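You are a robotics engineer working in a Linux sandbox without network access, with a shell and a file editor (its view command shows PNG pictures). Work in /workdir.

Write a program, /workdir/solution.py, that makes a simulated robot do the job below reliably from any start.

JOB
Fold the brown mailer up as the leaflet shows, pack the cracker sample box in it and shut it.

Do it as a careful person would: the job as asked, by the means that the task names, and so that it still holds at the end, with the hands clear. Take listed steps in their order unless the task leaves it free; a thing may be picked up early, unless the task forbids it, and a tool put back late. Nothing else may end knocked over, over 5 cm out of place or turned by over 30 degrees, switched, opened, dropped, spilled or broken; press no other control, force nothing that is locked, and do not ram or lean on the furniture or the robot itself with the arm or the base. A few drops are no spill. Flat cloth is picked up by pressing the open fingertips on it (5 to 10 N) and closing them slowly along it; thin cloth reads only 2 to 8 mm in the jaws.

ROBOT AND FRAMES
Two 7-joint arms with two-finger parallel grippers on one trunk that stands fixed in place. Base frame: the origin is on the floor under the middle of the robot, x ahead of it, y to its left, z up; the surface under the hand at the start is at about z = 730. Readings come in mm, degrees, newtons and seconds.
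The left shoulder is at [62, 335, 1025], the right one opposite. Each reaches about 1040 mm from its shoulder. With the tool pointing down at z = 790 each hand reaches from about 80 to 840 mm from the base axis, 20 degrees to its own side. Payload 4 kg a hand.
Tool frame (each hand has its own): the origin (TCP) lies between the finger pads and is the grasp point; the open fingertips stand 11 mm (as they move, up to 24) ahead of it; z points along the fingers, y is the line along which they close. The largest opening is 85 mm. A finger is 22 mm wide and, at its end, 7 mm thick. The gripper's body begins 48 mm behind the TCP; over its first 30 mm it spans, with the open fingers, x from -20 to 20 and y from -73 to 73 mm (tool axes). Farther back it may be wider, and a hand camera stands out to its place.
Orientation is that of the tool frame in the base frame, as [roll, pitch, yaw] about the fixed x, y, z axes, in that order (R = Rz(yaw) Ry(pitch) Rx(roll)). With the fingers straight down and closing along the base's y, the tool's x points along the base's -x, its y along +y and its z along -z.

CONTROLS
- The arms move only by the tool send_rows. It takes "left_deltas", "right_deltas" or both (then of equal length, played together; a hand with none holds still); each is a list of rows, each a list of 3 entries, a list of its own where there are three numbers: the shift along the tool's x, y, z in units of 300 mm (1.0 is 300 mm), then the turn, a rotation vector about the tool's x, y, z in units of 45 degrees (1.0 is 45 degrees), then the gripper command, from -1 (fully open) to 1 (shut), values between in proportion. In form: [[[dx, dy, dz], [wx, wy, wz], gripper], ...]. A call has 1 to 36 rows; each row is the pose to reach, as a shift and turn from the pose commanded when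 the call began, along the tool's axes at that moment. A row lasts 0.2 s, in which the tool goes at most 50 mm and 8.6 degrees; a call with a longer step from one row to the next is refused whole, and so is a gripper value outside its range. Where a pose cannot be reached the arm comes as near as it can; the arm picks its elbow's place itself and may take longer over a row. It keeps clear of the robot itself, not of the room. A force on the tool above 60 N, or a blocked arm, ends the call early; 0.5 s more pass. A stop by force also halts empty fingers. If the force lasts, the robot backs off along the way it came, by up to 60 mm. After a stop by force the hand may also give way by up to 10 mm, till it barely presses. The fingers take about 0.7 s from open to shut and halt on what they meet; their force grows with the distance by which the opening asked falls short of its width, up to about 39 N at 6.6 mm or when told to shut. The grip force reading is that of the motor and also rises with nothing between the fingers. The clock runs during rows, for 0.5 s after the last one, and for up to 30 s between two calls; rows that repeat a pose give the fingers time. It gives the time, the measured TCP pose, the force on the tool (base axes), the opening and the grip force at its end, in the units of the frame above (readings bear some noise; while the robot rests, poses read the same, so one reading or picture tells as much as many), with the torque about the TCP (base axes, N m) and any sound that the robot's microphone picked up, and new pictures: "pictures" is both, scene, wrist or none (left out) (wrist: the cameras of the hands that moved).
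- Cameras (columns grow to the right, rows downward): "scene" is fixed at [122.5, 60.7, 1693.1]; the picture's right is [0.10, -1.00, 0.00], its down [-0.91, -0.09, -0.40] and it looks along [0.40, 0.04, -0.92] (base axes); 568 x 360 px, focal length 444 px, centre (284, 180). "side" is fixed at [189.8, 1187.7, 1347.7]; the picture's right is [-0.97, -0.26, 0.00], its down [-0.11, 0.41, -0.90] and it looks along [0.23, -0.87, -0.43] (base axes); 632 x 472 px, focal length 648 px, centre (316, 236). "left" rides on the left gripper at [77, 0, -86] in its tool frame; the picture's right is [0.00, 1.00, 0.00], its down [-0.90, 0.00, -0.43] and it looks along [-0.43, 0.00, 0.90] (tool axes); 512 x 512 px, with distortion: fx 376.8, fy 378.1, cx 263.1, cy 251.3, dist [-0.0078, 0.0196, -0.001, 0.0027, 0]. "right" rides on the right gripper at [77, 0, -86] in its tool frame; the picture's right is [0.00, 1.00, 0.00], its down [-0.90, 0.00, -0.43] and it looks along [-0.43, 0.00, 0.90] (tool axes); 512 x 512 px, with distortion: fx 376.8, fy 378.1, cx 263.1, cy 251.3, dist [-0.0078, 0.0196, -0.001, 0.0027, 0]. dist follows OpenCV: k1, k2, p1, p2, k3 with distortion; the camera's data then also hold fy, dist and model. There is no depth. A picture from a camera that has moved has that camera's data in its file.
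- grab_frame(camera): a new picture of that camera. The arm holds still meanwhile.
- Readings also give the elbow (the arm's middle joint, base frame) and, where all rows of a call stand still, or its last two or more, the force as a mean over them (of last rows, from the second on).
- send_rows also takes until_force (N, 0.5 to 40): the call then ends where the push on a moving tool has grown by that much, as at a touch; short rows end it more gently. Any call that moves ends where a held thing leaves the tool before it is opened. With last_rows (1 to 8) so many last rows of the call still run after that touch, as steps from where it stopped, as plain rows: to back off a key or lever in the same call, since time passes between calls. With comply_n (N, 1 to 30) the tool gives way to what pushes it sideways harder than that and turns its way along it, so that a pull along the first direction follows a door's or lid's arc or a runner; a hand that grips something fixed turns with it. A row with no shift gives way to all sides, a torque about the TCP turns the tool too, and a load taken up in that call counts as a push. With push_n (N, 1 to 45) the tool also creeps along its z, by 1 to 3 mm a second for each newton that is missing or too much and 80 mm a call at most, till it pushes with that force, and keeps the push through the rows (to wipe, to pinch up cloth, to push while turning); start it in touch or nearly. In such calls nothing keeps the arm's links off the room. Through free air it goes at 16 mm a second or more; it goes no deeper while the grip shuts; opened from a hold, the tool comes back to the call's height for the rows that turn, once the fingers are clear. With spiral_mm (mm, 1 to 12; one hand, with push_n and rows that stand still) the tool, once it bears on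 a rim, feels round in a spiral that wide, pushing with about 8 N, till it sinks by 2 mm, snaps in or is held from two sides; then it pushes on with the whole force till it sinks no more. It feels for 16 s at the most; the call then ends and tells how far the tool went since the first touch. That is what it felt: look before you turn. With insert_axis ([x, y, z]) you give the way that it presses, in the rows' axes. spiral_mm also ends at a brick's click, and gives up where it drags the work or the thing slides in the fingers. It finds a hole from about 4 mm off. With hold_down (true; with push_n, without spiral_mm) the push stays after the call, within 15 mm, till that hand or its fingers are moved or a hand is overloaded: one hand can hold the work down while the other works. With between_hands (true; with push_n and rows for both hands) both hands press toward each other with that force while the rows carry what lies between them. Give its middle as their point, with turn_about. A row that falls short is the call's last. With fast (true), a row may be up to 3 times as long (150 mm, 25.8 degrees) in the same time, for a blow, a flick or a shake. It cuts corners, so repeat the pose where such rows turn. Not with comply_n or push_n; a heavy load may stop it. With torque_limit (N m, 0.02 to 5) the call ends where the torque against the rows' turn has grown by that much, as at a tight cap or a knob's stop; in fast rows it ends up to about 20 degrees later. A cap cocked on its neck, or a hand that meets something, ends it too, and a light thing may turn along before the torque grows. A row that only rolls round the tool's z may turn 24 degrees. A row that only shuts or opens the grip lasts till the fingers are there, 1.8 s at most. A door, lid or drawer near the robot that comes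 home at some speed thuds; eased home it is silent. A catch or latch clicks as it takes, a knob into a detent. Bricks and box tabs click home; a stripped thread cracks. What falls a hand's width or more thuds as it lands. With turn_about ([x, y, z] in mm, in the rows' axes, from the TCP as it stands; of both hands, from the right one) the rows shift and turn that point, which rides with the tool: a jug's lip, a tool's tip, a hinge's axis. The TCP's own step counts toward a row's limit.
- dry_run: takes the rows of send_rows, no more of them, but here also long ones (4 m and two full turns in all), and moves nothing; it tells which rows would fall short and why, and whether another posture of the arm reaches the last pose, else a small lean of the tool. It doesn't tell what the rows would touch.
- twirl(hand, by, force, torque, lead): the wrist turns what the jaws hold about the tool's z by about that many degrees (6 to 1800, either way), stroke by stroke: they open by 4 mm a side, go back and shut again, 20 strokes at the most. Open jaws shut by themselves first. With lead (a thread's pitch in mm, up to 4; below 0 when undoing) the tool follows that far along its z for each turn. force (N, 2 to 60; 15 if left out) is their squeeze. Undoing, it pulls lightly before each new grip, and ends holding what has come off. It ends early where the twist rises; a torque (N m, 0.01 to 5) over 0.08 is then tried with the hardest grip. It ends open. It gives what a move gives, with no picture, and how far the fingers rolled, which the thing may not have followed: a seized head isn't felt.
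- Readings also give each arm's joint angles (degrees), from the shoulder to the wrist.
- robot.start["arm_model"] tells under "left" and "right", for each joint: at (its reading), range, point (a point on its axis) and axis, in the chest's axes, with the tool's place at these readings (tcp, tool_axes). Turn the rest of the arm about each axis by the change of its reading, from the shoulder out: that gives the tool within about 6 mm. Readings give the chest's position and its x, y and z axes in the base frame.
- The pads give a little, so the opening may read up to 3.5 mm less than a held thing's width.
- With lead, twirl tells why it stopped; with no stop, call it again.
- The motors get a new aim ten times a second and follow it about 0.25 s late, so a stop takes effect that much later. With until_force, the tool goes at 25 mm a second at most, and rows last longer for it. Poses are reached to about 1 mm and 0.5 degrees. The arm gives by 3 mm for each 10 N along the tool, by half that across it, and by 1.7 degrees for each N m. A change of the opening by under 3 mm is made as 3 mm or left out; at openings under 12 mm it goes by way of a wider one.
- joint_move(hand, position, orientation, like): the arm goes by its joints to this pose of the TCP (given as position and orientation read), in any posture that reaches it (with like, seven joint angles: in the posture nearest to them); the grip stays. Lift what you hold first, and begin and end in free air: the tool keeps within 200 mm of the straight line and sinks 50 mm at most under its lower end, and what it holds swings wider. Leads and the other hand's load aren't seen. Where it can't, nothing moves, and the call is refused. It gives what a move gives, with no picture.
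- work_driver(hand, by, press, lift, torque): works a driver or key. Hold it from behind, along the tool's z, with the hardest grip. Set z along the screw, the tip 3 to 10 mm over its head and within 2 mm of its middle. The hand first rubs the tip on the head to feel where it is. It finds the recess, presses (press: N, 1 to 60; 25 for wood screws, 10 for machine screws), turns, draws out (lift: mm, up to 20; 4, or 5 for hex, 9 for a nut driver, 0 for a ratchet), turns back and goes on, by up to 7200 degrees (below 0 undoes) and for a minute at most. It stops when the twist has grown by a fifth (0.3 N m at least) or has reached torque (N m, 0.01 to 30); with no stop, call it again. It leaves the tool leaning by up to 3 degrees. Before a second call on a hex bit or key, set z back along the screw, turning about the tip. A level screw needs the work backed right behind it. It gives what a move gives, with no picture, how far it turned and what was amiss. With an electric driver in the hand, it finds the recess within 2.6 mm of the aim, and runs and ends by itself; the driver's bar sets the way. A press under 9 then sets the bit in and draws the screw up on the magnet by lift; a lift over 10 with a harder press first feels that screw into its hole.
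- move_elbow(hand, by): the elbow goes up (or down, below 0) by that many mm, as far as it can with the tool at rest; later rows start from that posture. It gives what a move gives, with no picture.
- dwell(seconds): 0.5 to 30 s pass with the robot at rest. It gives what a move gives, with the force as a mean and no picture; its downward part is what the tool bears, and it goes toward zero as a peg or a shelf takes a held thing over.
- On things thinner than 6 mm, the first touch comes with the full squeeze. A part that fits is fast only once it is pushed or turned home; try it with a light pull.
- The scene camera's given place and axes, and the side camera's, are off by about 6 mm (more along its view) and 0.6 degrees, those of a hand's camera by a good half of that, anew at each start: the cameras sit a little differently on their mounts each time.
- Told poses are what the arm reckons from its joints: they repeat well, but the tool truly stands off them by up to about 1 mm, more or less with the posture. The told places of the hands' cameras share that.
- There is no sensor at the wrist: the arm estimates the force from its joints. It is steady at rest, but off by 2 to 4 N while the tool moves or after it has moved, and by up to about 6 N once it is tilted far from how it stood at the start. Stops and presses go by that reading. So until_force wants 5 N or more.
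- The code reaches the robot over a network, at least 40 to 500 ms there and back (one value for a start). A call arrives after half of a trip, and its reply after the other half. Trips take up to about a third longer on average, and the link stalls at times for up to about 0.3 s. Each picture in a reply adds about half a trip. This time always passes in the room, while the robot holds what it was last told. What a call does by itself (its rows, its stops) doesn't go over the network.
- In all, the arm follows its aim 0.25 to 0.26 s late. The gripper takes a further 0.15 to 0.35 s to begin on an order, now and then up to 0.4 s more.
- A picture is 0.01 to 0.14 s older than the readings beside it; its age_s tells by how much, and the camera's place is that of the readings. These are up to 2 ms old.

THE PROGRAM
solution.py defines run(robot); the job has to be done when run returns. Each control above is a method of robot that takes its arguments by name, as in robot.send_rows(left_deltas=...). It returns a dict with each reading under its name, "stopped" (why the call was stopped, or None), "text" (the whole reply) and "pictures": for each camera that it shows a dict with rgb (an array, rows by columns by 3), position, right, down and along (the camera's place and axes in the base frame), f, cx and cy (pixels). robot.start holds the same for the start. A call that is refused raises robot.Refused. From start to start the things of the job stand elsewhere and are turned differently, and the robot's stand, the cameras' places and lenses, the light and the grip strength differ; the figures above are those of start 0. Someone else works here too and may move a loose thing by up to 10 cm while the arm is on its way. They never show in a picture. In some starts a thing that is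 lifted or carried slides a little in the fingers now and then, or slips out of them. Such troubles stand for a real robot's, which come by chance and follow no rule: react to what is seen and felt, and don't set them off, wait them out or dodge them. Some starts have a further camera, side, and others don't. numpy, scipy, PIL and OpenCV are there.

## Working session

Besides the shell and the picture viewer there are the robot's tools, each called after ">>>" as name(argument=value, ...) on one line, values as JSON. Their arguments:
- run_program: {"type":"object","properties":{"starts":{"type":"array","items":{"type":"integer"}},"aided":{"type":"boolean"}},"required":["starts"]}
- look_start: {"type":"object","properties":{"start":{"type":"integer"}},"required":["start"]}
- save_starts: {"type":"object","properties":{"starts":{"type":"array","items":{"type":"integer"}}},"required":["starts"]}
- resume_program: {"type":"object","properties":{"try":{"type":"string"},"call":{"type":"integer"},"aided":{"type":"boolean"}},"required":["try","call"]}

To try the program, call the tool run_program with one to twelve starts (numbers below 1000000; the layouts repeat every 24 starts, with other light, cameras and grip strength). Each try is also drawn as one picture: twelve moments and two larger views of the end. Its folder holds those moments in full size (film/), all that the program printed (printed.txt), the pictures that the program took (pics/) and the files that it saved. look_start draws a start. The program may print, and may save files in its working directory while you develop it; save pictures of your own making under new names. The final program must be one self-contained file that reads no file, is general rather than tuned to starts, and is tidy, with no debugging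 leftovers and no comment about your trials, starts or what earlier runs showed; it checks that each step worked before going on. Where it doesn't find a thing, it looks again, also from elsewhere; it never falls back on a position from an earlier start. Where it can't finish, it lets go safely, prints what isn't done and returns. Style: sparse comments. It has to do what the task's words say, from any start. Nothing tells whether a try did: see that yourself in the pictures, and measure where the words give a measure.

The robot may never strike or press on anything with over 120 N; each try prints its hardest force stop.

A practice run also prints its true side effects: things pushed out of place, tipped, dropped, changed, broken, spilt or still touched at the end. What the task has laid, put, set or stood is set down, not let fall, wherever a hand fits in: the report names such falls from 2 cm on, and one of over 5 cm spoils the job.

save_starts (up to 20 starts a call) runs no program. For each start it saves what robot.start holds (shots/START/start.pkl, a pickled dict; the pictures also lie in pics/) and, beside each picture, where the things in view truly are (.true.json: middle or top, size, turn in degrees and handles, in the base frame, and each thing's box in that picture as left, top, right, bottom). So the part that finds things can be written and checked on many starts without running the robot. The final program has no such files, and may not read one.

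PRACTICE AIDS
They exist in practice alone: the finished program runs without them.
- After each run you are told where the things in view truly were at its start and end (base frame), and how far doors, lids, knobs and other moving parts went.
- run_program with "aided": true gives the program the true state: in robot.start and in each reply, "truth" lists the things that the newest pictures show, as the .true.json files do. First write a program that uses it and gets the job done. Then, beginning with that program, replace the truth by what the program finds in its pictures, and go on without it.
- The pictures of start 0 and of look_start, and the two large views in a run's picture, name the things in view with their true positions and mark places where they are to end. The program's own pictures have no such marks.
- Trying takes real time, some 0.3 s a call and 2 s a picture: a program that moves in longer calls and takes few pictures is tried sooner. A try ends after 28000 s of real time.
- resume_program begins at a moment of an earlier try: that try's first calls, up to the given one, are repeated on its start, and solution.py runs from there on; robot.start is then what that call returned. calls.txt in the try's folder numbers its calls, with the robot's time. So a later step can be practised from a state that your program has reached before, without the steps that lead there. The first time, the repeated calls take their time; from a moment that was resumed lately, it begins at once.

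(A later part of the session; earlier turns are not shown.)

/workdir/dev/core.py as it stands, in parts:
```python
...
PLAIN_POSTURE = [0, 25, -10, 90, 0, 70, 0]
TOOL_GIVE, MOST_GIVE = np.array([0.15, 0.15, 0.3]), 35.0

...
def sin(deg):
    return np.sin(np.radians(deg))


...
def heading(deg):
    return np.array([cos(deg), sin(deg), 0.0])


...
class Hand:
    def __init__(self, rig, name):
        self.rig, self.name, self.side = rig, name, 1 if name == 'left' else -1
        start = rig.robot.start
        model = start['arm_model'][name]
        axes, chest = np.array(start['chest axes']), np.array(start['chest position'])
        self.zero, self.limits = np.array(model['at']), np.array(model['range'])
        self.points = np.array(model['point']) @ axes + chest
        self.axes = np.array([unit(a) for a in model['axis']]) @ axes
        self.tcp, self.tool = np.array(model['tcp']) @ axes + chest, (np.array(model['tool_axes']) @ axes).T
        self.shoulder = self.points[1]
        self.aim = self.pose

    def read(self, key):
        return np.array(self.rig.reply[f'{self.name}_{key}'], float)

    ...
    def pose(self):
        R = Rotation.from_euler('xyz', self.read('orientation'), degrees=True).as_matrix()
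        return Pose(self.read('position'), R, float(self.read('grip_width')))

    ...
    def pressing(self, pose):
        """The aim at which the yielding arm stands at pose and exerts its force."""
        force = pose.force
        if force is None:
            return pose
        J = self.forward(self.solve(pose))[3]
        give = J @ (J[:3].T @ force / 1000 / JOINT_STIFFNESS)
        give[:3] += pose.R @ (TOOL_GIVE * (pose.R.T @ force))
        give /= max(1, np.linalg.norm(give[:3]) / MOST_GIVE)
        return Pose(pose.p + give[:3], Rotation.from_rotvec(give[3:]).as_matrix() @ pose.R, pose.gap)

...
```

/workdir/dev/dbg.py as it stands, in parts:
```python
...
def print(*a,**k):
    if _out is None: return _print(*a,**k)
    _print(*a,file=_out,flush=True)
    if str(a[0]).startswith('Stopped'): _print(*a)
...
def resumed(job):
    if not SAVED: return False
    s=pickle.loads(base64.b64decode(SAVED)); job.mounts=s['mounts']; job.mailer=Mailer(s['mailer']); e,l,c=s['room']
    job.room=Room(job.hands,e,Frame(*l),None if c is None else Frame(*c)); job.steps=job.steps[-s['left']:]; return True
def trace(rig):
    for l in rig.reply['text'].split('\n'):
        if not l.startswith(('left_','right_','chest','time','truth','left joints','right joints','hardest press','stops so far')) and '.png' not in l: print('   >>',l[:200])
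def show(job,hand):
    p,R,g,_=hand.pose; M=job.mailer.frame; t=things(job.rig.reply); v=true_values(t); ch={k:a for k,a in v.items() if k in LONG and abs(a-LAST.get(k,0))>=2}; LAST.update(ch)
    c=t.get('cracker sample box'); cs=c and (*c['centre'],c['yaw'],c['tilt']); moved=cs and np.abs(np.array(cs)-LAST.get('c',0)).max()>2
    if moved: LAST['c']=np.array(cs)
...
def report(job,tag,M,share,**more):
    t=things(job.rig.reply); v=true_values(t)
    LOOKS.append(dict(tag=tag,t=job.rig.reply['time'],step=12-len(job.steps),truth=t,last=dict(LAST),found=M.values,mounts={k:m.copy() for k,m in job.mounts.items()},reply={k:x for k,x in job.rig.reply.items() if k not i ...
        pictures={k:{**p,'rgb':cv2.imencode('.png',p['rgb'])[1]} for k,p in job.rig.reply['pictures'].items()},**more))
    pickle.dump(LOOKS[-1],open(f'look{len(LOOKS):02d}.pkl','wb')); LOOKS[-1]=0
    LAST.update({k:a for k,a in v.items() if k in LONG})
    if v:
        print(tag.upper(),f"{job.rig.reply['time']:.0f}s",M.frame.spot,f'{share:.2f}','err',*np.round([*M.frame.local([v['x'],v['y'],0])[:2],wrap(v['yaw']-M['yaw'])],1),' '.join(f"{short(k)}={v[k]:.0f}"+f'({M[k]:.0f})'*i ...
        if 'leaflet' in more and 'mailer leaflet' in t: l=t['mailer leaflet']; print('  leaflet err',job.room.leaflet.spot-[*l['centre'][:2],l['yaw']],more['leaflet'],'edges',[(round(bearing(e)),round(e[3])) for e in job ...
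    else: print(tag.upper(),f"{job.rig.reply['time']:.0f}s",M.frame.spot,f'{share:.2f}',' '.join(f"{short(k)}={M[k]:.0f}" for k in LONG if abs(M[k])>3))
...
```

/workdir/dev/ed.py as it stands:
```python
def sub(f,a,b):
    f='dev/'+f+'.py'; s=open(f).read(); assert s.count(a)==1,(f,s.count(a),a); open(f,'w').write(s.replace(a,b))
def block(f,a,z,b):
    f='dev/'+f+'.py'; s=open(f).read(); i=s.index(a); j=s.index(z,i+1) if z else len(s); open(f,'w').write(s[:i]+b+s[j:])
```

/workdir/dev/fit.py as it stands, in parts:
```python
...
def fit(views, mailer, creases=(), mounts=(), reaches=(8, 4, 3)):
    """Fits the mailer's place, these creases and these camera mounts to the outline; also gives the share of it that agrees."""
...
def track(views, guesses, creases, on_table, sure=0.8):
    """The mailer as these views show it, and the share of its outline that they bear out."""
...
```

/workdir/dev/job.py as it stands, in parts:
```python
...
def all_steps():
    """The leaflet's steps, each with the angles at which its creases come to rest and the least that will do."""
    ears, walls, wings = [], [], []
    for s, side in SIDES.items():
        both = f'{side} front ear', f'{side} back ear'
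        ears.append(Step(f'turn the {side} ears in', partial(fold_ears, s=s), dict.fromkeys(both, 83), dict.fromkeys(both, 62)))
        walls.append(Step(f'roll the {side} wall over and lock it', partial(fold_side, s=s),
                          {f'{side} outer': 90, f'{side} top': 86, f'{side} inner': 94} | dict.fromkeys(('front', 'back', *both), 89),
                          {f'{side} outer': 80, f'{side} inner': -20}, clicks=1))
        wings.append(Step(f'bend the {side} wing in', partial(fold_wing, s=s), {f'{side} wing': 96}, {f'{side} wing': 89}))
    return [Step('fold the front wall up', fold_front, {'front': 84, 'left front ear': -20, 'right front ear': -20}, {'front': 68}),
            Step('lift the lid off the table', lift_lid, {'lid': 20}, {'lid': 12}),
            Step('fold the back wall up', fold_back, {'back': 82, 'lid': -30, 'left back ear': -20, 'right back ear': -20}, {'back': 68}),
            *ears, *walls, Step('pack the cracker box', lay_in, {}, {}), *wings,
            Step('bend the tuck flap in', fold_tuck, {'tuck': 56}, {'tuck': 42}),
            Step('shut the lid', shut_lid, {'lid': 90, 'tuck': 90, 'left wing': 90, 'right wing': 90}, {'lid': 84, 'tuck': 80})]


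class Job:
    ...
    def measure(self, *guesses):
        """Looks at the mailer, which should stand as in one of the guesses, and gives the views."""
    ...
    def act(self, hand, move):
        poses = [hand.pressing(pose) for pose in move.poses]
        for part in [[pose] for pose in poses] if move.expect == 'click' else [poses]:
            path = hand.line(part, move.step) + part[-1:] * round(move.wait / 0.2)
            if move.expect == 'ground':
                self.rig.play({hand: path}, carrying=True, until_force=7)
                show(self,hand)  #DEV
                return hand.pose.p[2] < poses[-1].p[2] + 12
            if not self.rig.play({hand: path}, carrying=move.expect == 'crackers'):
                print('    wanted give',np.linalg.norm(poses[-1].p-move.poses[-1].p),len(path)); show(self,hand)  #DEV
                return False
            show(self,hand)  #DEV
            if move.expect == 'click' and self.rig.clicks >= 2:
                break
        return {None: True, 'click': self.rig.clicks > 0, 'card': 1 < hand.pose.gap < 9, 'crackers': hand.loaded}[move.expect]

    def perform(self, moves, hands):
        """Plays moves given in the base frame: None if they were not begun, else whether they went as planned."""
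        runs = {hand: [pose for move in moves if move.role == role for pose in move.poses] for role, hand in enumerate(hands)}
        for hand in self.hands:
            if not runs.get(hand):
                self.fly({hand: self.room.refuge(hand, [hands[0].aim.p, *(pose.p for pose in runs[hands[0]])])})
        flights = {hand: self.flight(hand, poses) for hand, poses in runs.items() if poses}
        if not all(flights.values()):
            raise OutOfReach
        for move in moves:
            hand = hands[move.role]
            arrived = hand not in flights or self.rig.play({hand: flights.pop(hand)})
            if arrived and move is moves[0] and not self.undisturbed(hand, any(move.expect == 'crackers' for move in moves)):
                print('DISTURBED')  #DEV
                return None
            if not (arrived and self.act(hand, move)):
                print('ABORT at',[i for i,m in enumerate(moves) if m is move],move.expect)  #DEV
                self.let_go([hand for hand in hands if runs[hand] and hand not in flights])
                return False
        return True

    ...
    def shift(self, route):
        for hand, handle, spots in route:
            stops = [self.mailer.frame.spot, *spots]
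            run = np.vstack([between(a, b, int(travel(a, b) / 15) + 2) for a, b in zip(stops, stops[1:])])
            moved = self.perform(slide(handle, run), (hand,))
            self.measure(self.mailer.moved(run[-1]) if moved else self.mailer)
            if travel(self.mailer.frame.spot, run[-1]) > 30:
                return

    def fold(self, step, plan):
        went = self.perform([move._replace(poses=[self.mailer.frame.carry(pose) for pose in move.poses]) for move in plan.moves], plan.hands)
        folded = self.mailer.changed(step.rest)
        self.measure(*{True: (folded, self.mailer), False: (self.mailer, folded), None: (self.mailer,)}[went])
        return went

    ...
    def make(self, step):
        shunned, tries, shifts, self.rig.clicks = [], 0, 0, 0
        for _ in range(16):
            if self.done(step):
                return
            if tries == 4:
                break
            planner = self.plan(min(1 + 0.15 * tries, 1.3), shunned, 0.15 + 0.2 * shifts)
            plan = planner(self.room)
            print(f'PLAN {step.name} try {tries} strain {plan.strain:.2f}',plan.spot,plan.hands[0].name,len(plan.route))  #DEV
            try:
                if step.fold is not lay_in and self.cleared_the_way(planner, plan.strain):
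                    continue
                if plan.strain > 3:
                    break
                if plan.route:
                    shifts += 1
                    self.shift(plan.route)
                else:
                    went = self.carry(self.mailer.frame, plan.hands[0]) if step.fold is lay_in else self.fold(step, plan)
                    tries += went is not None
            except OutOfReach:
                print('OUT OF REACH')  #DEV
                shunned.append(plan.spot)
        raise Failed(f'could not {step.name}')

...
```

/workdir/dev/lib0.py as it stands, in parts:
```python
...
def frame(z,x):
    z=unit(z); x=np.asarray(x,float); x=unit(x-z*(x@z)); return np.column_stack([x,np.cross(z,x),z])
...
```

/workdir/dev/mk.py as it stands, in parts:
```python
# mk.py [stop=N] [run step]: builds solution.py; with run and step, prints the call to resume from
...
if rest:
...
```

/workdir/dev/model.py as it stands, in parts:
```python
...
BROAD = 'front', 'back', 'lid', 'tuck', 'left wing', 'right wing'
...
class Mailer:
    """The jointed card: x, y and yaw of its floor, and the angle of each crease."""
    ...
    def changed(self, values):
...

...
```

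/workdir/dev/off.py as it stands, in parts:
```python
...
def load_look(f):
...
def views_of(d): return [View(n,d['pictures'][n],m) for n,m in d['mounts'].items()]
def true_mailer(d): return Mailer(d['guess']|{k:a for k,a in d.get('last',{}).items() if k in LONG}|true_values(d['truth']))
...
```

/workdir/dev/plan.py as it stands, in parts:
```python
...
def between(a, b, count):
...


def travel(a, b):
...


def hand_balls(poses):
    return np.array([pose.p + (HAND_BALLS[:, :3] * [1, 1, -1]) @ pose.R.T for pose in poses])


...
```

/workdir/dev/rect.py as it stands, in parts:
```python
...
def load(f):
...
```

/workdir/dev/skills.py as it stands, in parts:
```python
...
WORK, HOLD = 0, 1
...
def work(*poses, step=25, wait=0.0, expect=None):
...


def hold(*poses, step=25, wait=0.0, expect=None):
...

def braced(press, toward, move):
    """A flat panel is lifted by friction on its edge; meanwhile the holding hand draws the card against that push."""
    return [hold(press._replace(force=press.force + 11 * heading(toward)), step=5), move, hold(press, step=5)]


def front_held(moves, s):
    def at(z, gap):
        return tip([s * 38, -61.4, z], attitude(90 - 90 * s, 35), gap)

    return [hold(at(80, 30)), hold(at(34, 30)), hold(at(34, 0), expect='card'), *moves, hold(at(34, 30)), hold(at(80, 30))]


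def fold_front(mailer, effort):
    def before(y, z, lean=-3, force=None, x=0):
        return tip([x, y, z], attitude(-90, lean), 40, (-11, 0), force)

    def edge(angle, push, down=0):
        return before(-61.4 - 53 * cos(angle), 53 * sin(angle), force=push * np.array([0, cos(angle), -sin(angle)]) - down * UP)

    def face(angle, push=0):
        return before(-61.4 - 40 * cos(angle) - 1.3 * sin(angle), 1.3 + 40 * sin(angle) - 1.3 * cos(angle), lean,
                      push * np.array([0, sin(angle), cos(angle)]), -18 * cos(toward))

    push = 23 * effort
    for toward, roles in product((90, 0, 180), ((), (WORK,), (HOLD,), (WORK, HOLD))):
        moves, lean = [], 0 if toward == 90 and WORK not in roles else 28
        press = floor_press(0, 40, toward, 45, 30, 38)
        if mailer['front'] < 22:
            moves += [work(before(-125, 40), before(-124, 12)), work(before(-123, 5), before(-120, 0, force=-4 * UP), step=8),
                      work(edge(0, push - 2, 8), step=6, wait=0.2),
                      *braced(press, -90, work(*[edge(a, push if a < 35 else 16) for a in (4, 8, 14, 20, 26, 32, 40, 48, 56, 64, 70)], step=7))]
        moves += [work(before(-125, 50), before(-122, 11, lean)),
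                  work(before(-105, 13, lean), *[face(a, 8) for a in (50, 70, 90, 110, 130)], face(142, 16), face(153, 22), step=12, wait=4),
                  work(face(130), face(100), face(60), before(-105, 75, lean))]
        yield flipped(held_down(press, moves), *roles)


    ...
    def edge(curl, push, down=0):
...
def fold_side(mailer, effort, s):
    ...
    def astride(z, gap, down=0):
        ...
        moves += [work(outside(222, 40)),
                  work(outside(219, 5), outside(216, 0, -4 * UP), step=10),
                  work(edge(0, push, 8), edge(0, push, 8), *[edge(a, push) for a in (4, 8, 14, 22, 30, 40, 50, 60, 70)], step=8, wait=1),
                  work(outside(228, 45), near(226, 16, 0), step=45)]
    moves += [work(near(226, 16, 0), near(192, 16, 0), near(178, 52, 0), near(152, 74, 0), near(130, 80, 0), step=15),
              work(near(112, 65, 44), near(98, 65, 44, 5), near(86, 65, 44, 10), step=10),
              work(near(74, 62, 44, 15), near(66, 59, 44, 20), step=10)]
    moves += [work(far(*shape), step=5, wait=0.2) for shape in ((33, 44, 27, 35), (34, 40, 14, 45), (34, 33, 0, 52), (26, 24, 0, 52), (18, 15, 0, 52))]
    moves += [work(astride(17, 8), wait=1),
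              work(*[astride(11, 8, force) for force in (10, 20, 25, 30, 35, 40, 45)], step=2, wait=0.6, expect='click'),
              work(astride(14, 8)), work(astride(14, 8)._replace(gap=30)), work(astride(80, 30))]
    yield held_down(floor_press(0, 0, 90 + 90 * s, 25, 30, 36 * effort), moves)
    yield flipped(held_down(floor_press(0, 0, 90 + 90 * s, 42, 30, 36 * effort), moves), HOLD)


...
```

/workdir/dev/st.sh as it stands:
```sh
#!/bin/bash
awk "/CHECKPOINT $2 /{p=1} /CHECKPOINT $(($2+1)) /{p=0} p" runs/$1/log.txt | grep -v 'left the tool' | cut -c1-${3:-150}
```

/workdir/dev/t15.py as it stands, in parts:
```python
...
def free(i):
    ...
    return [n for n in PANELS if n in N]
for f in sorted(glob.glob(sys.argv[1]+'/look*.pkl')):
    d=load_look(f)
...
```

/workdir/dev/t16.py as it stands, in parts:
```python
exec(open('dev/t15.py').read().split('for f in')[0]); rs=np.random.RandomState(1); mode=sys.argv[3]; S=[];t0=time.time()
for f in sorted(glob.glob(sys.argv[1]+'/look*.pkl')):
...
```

```bash
cd /workdir && for r in 053_start23 053_start4 053_start5 052_start0 052_start6 053_start1 053_start0; do echo "$r: $(grep -E "CHECKPOINT|PLAN| B=" runs/$r/log.txt | awk '/CHECKPOINT 6/{exit} /CHECKPOINT/{printf "|%s ",$2} /PLAN/{printf "%s", ($NF>0?"> ":"")} / B=/{match($0,/ B=-?[0-9]+/); printf "%s%s ", ($1=="MEASURE"?"m":""), substr($0,RSTART+3,RLENGTH-3)}')"; done; dev/st.sh 053_start23 2 | tail -9;  dev/st.sh 053_start1 2 | tail -9
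```

```text
053_start23: |0 > |1 > > 4 8 -0 |2 76 48 37 35 41 152 82 m81 |3 > 76 |4 |5 > 70 72 77 79 81 83 86 
053_start4: |0 > |1 > 4 -0 |2 77 49 38 35 42 157 83 m83 |3 > 79 |4 |5 > 74 77 80 82 87 
053_start5: |0 |1 > 5 9 -0 |2 76 46 37 34 41 148 80 m80 |3 > 77 |4 |5 > 74 76 82 84 87 
052_start0: |0 |1 > 5 8 -0 |2 76 48 37 35 41 156 84 m84 |3 > 79 |4 |5 > 74 79 82 86 88 
052_start6: |0 > > > |1 > 4 9 -0 |2 77 48 38 35 42 157 84 m84 |3 > 80 |4 |5 > 74 78 81 83 86 
053_start1: |0 > > > |1 4 -0 |2 > m-0 77 47 38 35 42 150 81 m81 |3 > 74 79 |4 |5 80 82 87 
053_start0: |0 |1 > 4 8 -0 |2 76 48 37 35 41 157 85 m84 |3 > 80 |4 |5 > 83 86 
  213s l -1 158 161 d3 g3.1/33 F 0 -4 -8 | B=48 L=15 T=-2 | 1 0 -1 
  216s l -1 160 165 d3 g49.6/0 F 1 0 -1 | B=37 L=21 | 1 0 -0 
  218s l -1 260 169 d1 g0.0/29 F 0 0 1 | B=35 | 1 0 -0 
  221s l -1 137 23 d2 g0.0/30 F 1 1 -1 | B=41 L=26 | 1 0 -0 
  231s l -1 34 17 d18 g0.0/29 F -1 10 24 | B=152 L=-62 lbe=-48 rbe=-48 | 1 0 -1 
  234s l 0 268 54 d1 g0.0/29 F 1 1 -1 | B=82 L=-28 lbe=-21 rbe=-21 | 1 0 -1 
  236s r 0 -15 78 d1 g84.7/0 F -1 1 0 |  | 0 -1 -1 
MEASURE 241s [605.3  57.    0.3] 0.96 err 0.7 -1.0 -0.3 B=81
  crackers [ 652. -148.   47.] 0.33 err [ 0.  1. -3.] 0
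  254s l 0 160 161 d2 g3.2/20 F 0 -1 -4 | B=47 L=17 T=-2 | -1 0 1 
  256s l 0 162 164 d1 g50.4/0 F -1 1 -1 | B=38 L=20 | -1 0 1 
  258s l 0 260 169 d1 g0.0/19 F -1 0 -2 | B=35 | -1 0 1 
  260s l 0 138 22 d0 g0.0/19 F -1 1 -1 | B=42 L=24 | -1 0 1 
  270s l 0 35 17 d17 g0.0/15 F -2 9 24 | B=150 L=-60 lbe=-43 rbe=-43 | -1 0 1 
  274s l -1 268 55 d1 g0.0/19 F -1 0 -1 | B=81 L=-28 lbe=-18 rbe=-18 | -1 0 1 
  276s r 0 -14 76 d1 g85.3/0 F 0 0 -1 |  | -3 -1 1 
MEASURE 282s [549.7 178.8  -0.6] 0.95 err -1.7 0.1 0.6 B=81
  crackers [332.  72. -38.] 0.24 err [0. 4. 0.] 0
```

```bash
cd /workdir && dev/st.sh 053_start23 3 | sed -n 3,10p; dev/st.sh 053_start23 5 | sed -n 3,10p; dev/st.sh 053_start4 5 | sed -n 3,10p; dev/st.sh 053_start0 5 | sed -n 3,10p; dev/st.sh 053_start1 3 | sed -n 3,28p
```

```text
CHECK 251s [603.8  58.3   0.1] 0.55 err 2.2 -2.1 -0.1 
  253s l -1 -62 80 d1 g32.0/0 F 0 0 -1 |  | 1 -1 -0 
  254s l 0 -62 21 d1 g32.0/0 F 0 0 -1 |  | 1 -1 -0 
  255s l 0 -61 17 d2 g2.7/34 F -1 1 -1 | F=90 | 0 0 -0 
  261s l -57 123 17 d1 g2.7/34 F 0 1 2 | B=76 | 5 122 -90 
  262s l -57 123 17 d1 g32.0/0 F 0 1 0 | F=86 | 6 122 -90 
  264s l -57 124 80 d1 g32.0/0 F 0 0 0 |  | 6 122 -90 
MEASURE 272s [608.9 179.3 -89.5] 0.89 err 0.3 1.1 -0.5 rfe=-23 rbe=-21
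CHECK 365s [606.6 179.3 -89.6] 0.75 err 1.4 2.0 -0.2 
  366s l 0 -62 79 d1 g32.0/0 F 0 0 0 |  | 0 1 -0 
  367s l 0 -62 20 d1 g32.0/0 F 0 1 -1 |  | 0 1 -0 
  369s l 0 -62 17 d1 g2.7/34 F 0 0 2 | F=90 | 1 0 -0 
  374s l 207 -152 17 d1 g2.7/34 F 0 0 0 | B=70 L=-32 | 208 -91 -1 
  376s l 207 -152 18 d1 g32.0/0 F 0 0 -1 | F=87 | 208 -91 -1 
  377s l 206 -152 80 d1 g32.0/0 F 0 0 0 |  | 208 -91 -1 
MEASURE 385s [518.6 -30.2 -89.7] 0.87 err -0.2 0.4 -0.3 ro=0 ri=0
CHECK 310s [578.4 179.3 -90.1] 0.67 err -1.5 0.8 0.1 
  312s l 0 -62 79 d0 g31.6/0 F -1 -3 -1 |  | -2 0 0 
  313s l 1 -62 19 d1 g31.6/0 F -1 -1 0 |  | -2 0 0 
  314s l 0 -61 16 d1 g2.8/36 F 0 -1 0 | F=90 | -1 0 -0 
  317s l 108 -60 17 d1 g2.8/36 F -2 -2 0 | B=74 L=-33 | 118 1 -10 
  319s l 108 -60 17 d1 g32.1/0 F -1 -2 0 |  | 118 1 -10 
  320s l 108 -60 79 d1 g32.1/0 F 0 -2 -2 |  | 118 1 -10 
MEASURE 328s [580.3  59.8 -99.9] 0.86 err -1.2 -0.5 -0.1 ro=0 ri=0
CHECK 329s [459.2 178.5  89.5] 0.87 err 0.5 0.7 0.4 
  331s l 0 -61 78 d1 g31.5/0 F 1 0 0 |  | 0 0 0 
  333s l 1 -61 19 d1 g31.5/0 F 2 0 1 |  | 0 0 0 
  334s l 1 -61 15 d1 g2.8/34 F 1 1 2 | F=90 | 0 0 0 
  342s l -7 -124 16 d0 g2.8/34 F 1 0 3 |  | -27 -182 160 tilt1
  344s l -7 -124 17 d0 g31.8/0 F 1 0 3 |  | -27 -182 160 
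  346s l -7 -124 79 d0 g31.8/0 F -1 0 1 |  | -27 -182 160 
MEASURE 351s [ 640.5  150.1 -110.2] 0.90 err 0.2 -0.4 0.2 ro=0 ri=-0
CHECK 292s [551.4 176.6  -0.4] 0.66 err -3.2 2.1 0.4 
  293s l 0 -61 79 d1 g32.8/0 F 0 1 0 |  | -1 0 1 
  295s l 0 -61 20 d0 g32.8/0 F 1 0 1 |  | -1 0 1 
  296s l 0 -61 16 d0 g2.8/20 F 0 0 2 | F=90 | -1 0 -0 
  301s l -29 -78 16 d1 g2.8/20 F 0 0 0 | B=74 L=-30 | 32 -88 -99 
  303s l -29 -78 17 d1 g32.1/0 F -1 0 0 | F=86 | 32 -88 -99 
  304s l -30 -78 80 d1 g32.1/0 F 1 0 0 |  | 32 -88 -99 
MEASURE 313s [ 582.    91.  -100.5] 0.86 err 0.3 -1.9 0.5 rfe=-22 rbe=-18
  crackers [334.  72. -39.] 0.37 err [ 2.  4. -1.] 0
PLAN turn the right ears in try 0 strain 0.04 [ 582.    91.  -100.5] right 0
CHECK 318s [ 582.1   90.6 -100.5] 0.66 err 0.3 -1.8 0.5 
  320s l -11 0 80 d1 g30.0/0 F 0 0 0 |  | 1 -2 1 
  321s l -11 1 17 d1 g30.0/0 F 0 0 -1 |  | 1 -2 1 
  323s l -10 0 7 d16 g30.8/2 F 1 1 20 |  | 1 -2 1 
  332s r 128 -112 21 d1 g0.0/20 F 0 0 -1 |  | 1 -2 1 
  338s r 74 -35 21 d4 g0.0/20 F 6 0 2 | F=79 rfe=149 | 0 -2 0 
  340s r 186 -21 19 d1 g0.0/20 F -1 0 -1 | rfe=84 | 0 -2 0 
  343s r 129 111 20 d1 g0.0/20 F 0 -1 -2 |  | 0 -2 0 
  349s r 72 35 20 d1 g0.0/20 F 0 -1 -1 | B=79 rbe=144 | 0 -2 0 
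  351s r 186 19 21 d1 g0.0/20 F 1 -1 -2 | rbe=81 | 0 -2 0 
  352s r 185 19 75 d1 g0.0/20 F 0 -1 -1 |  | 0 -2 0 
  354s l -10 0 79 d1 g30.0/0 F 1 0 0 |  | 0 -2 0 
MEASURE 362s [ 581.    91.7 -100.6] 0.87 err 0.8 -0.8 0.6 rfe=84 rbe=81
  crackers [332.  72. -38.] 0.37 err [0. 4. 0.] 0
```

```bash
cd /workdir && export OMP_NUM_THREADS=1 OPENBLAS_NUM_THREADS=1; cat > dev/t20.py <<'E'
exec(open('dev/t15.py').read().split('for f in')[0])
for f in sorted(sum((glob.glob(f'runs/{r}_start*/look*.pkl') for r in sys.argv[1:]),[])):
    d=pickle.load(open(f,'rb'))
    if d['tag']!='measure' or d['step']!=11 or d['guess']['lid']<80: continue
    d=load_look(f); V=views_of(d); T=true_mailer(d); G=Mailer(d['guess']); C=free(11); B=[c for c in C if c in BROAD]
    fmt=lambda M,a:f"{a:.2f}["+' '.join(f'{M[k]:.0f}' for k in('front','back','lid','tuck'))+']'
    G=G.changed({'front':89,'back':91})
    R,a=fit(V,G); o=[fmt(T,0),'rigid',f'{a:.2f}','free',fmt(*fit(V,G,B)),'free2',fmt(*fit(V,R,B)),'lid',fmt(*fit(V,R,['lid'])),'track',fmt(*track(V,[G,Mailer(d['before'])],C,lambda g:True))]
    print(f[5:-4],*o,'| rigid at lid 84/80/70:',*(f"{fit(V,G.changed({'lid':l}))[1]:.2f}" for l in(84,80,70)))
E
python3 dev/t20.py 052 053
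```

```text
052_start0/look43 0.00[89 90 47 -5] rigid 0.70 free 0.75[89 91 104 90] free2 0.76[89 91 82 82] lid 0.72[89 91 76 90] track 0.85[89 91 48 -5] | rigid at lid 84/80/70: 0.67 0.70 0.73
052_start0/look45 0.00[89 91 54 -11] rigid 0.71 free 0.75[89 91 85 83] free2 0.74[89 91 85 83] lid 0.70[89 91 77 90] track 0.87[89 91 54 -9] | rigid at lid 84/80/70: 0.67 0.68 0.72
052_start0/look47 0.00[90 91 55 -14] rigid 0.71 free 0.75[89 91 85 84] free2 0.75[89 91 85 84] lid 0.69[89 91 78 90] track 0.82[89 91 47 17] | rigid at lid 84/80/70: 0.67 0.69 0.73
052_start0/look49 0.00[90 91 55 -16] rigid 0.72 free 0.74[89 91 85 84] free2 0.70[89 91 86 84] lid 0.69[89 91 79 90] track 0.81[89 91 46 19] | rigid at lid 84/80/70: 0.68 0.69 0.73
052_start1/look45 0.00[91 91 -24 47] rigid 0.10 free 0.10[89 91 89 90] free2 0.11[89 91 90 90] lid 0.11[89 91 90 90] track 0.86[89 88 -21 50] | rigid at lid 84/80/70: 0.10 0.10 0.09
052_start1/look48 0.00[89 91 47 -3] rigid 0.61 free 0.58[89 91 61 100] free2 0.58[89 91 66 88] lid 0.57[89 91 66 90] track 0.86[89 91 47 -3] | rigid at lid 84/80/70: 0.60 0.58 0.56
052_start3/look41 0.00[89 91 91 89] rigid 0.83 free 0.84[89 91 91 85] free2 0.84[89 91 91 85] lid 0.83[89 91 88 90] track 0.84[89 91 91 85] | rigid at lid 84/80/70: 0.81 0.78 0.73
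052_start3/look42 0.00[89 91 91 89] rigid 0.90 free 0.90[89 91 89 84] free2 0.90[89 91 89 84] lid 0.90[89 91 89 83] track 0.90[89 91 89 84] | rigid at lid 84/80/70: 0.81 0.76 0.78
052_start3/look43 0.00[89 91 91 89] rigid 0.63 free 0.63[89 91 91 86] free2 0.62[89 91 91 86] lid 0.61[89 91 90 86] track 0.76[90 92 88 83] | rigid at lid 84/80/70: 0.60 0.64 0.63
052_start6/look47 0.00[89 91 91 89] rigid 0.93 free 0.92[89 91 88 84] free2 0.88[89 91 88 76] lid 0.92[89 91 88 90] track 0.91[89 91 88 84] | rigid at lid 84/80/70: 0.84 0.83 0.80
052_start6/look49 0.00[89 91 91 89] rigid 0.92 free 0.92[89 91 88 84] free2 0.92[89 91 88 85] lid 0.92[89 91 88 90] track 0.92[89 91 88 91] | rigid at lid 84/80/70: 0.84 0.83 0.80
052_start7/look39 0.00[89 91 91 89] rigid 0.92 free 0.92[89 91 91 84] free2 0.93[89 91 90 85] lid 0.91[89 91 87 90] track 0.89[89 91 88 86] | rigid at lid 84/80/70: 0.88 0.86 0.80
052_start9/look41 0.00[89 91 91 89] rigid 0.84 free 0.83[89 91 88 91] free2 0.83[89 91 88 92] lid 0.83[89 91 88 90] track 0.83[89 91 88 92] | rigid at lid 84/80/70: 0.79 0.76 0.67
053_start0/look39 0.00[89 90 91 89] rigid 0.93 free 0.93[89 91 88 100] free2 0.93[89 91 88 97] lid 0.93[89 91 88 90] track 0.93[89 91 88 87] | rigid at lid 84/80/70: 0.86 0.82 0.70
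053_start1/look43 0.00[89 90 91 89] rigid 0.92 free 0.91[89 91 88 87] free2 0.91[89 91 88 87] lid 0.93[89 91 88 90] track 0.91[89 91 88 87] | rigid at lid 84/80/70: 0.86 0.85 0.77
053_start1/look45 0.00[89 91 91 89] rigid 0.91 free 0.90[89 91 88 87] free2 0.90[89 91 88 87] lid 0.89[89 91 88 90] track 0.90[89 91 88 87] | rigid at lid 84/80/70: 0.84 0.83 0.78
053_start10/look43 0.00[89 90 91 89] rigid 0.94 free 0.93[89 91 88 99] free2 0.94[89 91 88 99] lid 0.93[89 91 88 90] track 0.94[89 91 88 98] | rigid at lid 84/80/70: 0.86 0.83 0.73
053_start14/look40 0.00[89 90 91 89] rigid 0.94 free 0.94[89 91 93 84] free2 0.94[89 91 93 84] lid 0.93[89 91 88 90] track 0.94[89 91 93 84] | rigid at lid 84/80/70: 0.87 0.85 0.78
053_start23/look41 0.00[89 90 91 89] rigid 0.94 free 0.94[89 91 88 93] free2 0.94[89 91 88 92] lid 0.94[89 91 88 90] track 0.94[89 91 88 93] | rigid at lid 84/80/70: 0.89 0.88 0.77
053_start4/look40 0.00[89 91 91 89] rigid 0.86 free 0.87[89 91 88 86] free2 0.86[89 91 88 86] lid 0.86[89 91 88 90] track 0.86[89 91 88 86] | rigid at lid 84/80/70: 0.80 0.81 0.74
053_start5/look41 0.00[89 90 91 89] rigid 0.88 free 0.88[89 91 92 88] free2 0.87[89 91 92 89] lid 0.87[89 91 91 90] track 0.88[89 91 92 88] | rigid at lid 84/80/70: 0.84 0.82 0.75
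```

```bash
cd /workdir && python3 - <<'E'
exec(open('dev/ed.py').read())
sub('core',"np.array([0.15, 0.15, 0.3]), 35.0","np.array([0.15, 0.15, 0.3]), 33.5")
sub('core',"        self.aim = self.pose\n","        self.aim, self.most_give = self.pose, MOST_GIVE\n")
sub('core',"np.linalg.norm(give[:3]) / MOST_GIVE)","np.linalg.norm(give[:3]) / self.most_give)")
sub('job',"""len(path)); show(self,hand)  #DEV
                return False""","""len(path)); show(self,hand)  #DEV
                if move.poses[-1].force is not None:
                    hand.most_give -= 2.5
                return False""")
sub('job',"""0, 0, 0
        for _ in range(16):""","""0, 0, 0
        for hand in self.hands:
            hand.most_give = MOST_GIVE
        for _ in range(16):""")
sub('job',"return {None: True, 'click': self.rig.clicks > 0, 'card': 1 < hand.pose.gap < 9, 'crackers': hand.loaded}[move.expect]",
 "return {'click': self.rig.clicks > 0, 'card': 1 < hand.pose.gap < 9, 'crackers': hand.loaded}.get(move.expect, True)")
sub('job',"""        for move in moves:
            hand = hands[move.role]
""","""        slid = np.zeros(3)
        for move in moves:
            hand, poses = hands[move.role], [pose._replace(p=pose.p + slid * (move.role == WORK)) for pose in move.poses]
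""")
sub('job',"self.act(hand, move)):","self.act(hand, move._replace(poses=poses))):")
sub('job',"""                return False
        return True

    def let_go""","""                return False
            if move.expect == 'touch':
                slid = np.clip(hand.pose.p - move.poses[-1].p, -9, 9) * [1, 1, 0]
        return True

    def let_go""")
sub('job',"""        self.measure(*{True: (folded, self.mailer), False: (self.mailer, folded), None: (self.mailer,)}[went])
""","""        views = self.measure(*{True: (folded, self.mailer), False: (self.mailer, folded), None: (self.mailer,)}[went])
        if step.fold is shut_lid:
            # A shut mailer hides its flaps, so it is known by its outline as a whole.
            shut, share = fit(views, self.mailer.changed(step.rest))
            if share > fit(views, self.mailer)[1] - 0.03:
                self.mailer = shut
""")
sub('job',"{'lid': 90, 'tuck': 90, 'left wing': 90, 'right wing': 90}","dict.fromkeys(BROAD, 90)")
sub('job',"""            stops = [self.mailer.frame.spot, *spots]
            run = np.vstack([between(a, b, int(travel(a, b) / 15) + 2) for a, b in zip(stops, stops[1:])])
""","""            run = glide([self.mailer.frame.spot, *spots])
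""")
sub('plan',"def hand_balls(",'''def glide(stops):
    """Spots along these stops, set close at both ends so that the standing panels aren't jolted."""
    stops = np.array(stops)
    stops[:, 2] = np.unwrap(stops[:, 2], period=360)
    gone = np.r_[0, travel(stops[:-1], stops[1:]).cumsum()]
    eased = gone[-1] * sin(np.linspace(0, 90, int(gone[-1] / 8) + 6)) ** 2
    return np.column_stack([np.interp(eased, gone, values) for values in stops.T])


def hand_balls(''')
block('skills','def braced(','def front_held(','''def braced(press, toward, *moves):
    """A flat panel is lifted by friction on its edge; meanwhile the holding hand draws the card against that push."""
    return [hold(press._replace(force=press.force + 11 * heading(toward)), step=5), *moves, hold(press, step=5)]


''')
sub('skills',"""                      work(edge(0, push - 2, 8), step=6, wait=0.2),
                      *braced(press, -90, work(*[edge(a, push if a < 35 else 16) for a in (4, 8, 14, 20, 26, 32, 40, 48, 56, 64, 70)], step=7))]
""","""                      work(edge(0, 11, 8), step=6),
                      *braced(press, -90, *[work(edge(0, push - 2, 8), step=6, expect='touch')] * 2,
                              work(*[edge(a, push if a < 35 else 16) for a in (4, 8, 14, 20, 26, 32, 40, 48, 56, 64, 70)], step=7))]
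""")
sub('skills',"work(astride(17, 8), wait=1),","work(astride(17, 8), wait=1, expect='touch'),")
sub('skills',"push = 23 * effort\n","push = 22 * effort\n")
E
python3 dev/mk.py; grep -h -A7 "r 0 -13[0-9] [01] d\|l 0 -13[0-9] [01] d" runs/053*/log.txt | grep -E "^ +[0-9]+s . -?[0-2] -(1[12][0-9]|[89][0-9]) " | cut -c1-80 | head -30
```

```text
  137s r 0 -122 0 d10 g40.3/0 F -1 -17 5 |  | 1 3 0 
  142s r 0 -95 47 d8 g40.9/1 F -1 -13 9 | F=60 | 1 3 0 
  65s l 0 -124 0 d12 g40.1/0 F -3 -18 7 |  | 0 1 -0 
  69s l 0 -95 49 d8 g40.5/1 F 0 -11 10 | F=64 | 0 1 -0 
  78s r 0 -124 0 d20 g40.0/0 F 1 -19 6 |  | 1 2 -0 
  82s r 0 -95 48 d13 g40.0/1 F 2 -12 9 | F=64 | 0 2 -0 
  95s r 1 -116 76 d1 g39.6/0 F 1 -1 -1 | F=90 lfe=-36 rfe=-36 | 0 2 -0 
  34s r 0 -121 0 d9 g39.9/1 F 0 -15 4 |  | -1 5 0 
  39s r 1 -89 44 d1 g39.5/0 F 1 -2 0 | F=8 | -1 5 0 
  51s r 0 -115 70 d1 g39.5/0 F 2 -2 0 |  | -1 5 0 
  72s r 0 -119 0 d10 g39.9/0 F -1 -16 4 |  | -2 7 0 
  76s r 1 -93 44 d4 g39.1/0 F 0 -9 3 | F=61 | -2 7 0 
  90s r 0 -113 70 d1 g39.5/0 F 0 -1 0 | F=84 lfe=-14 rfe=-14 | -2 7 0 
```

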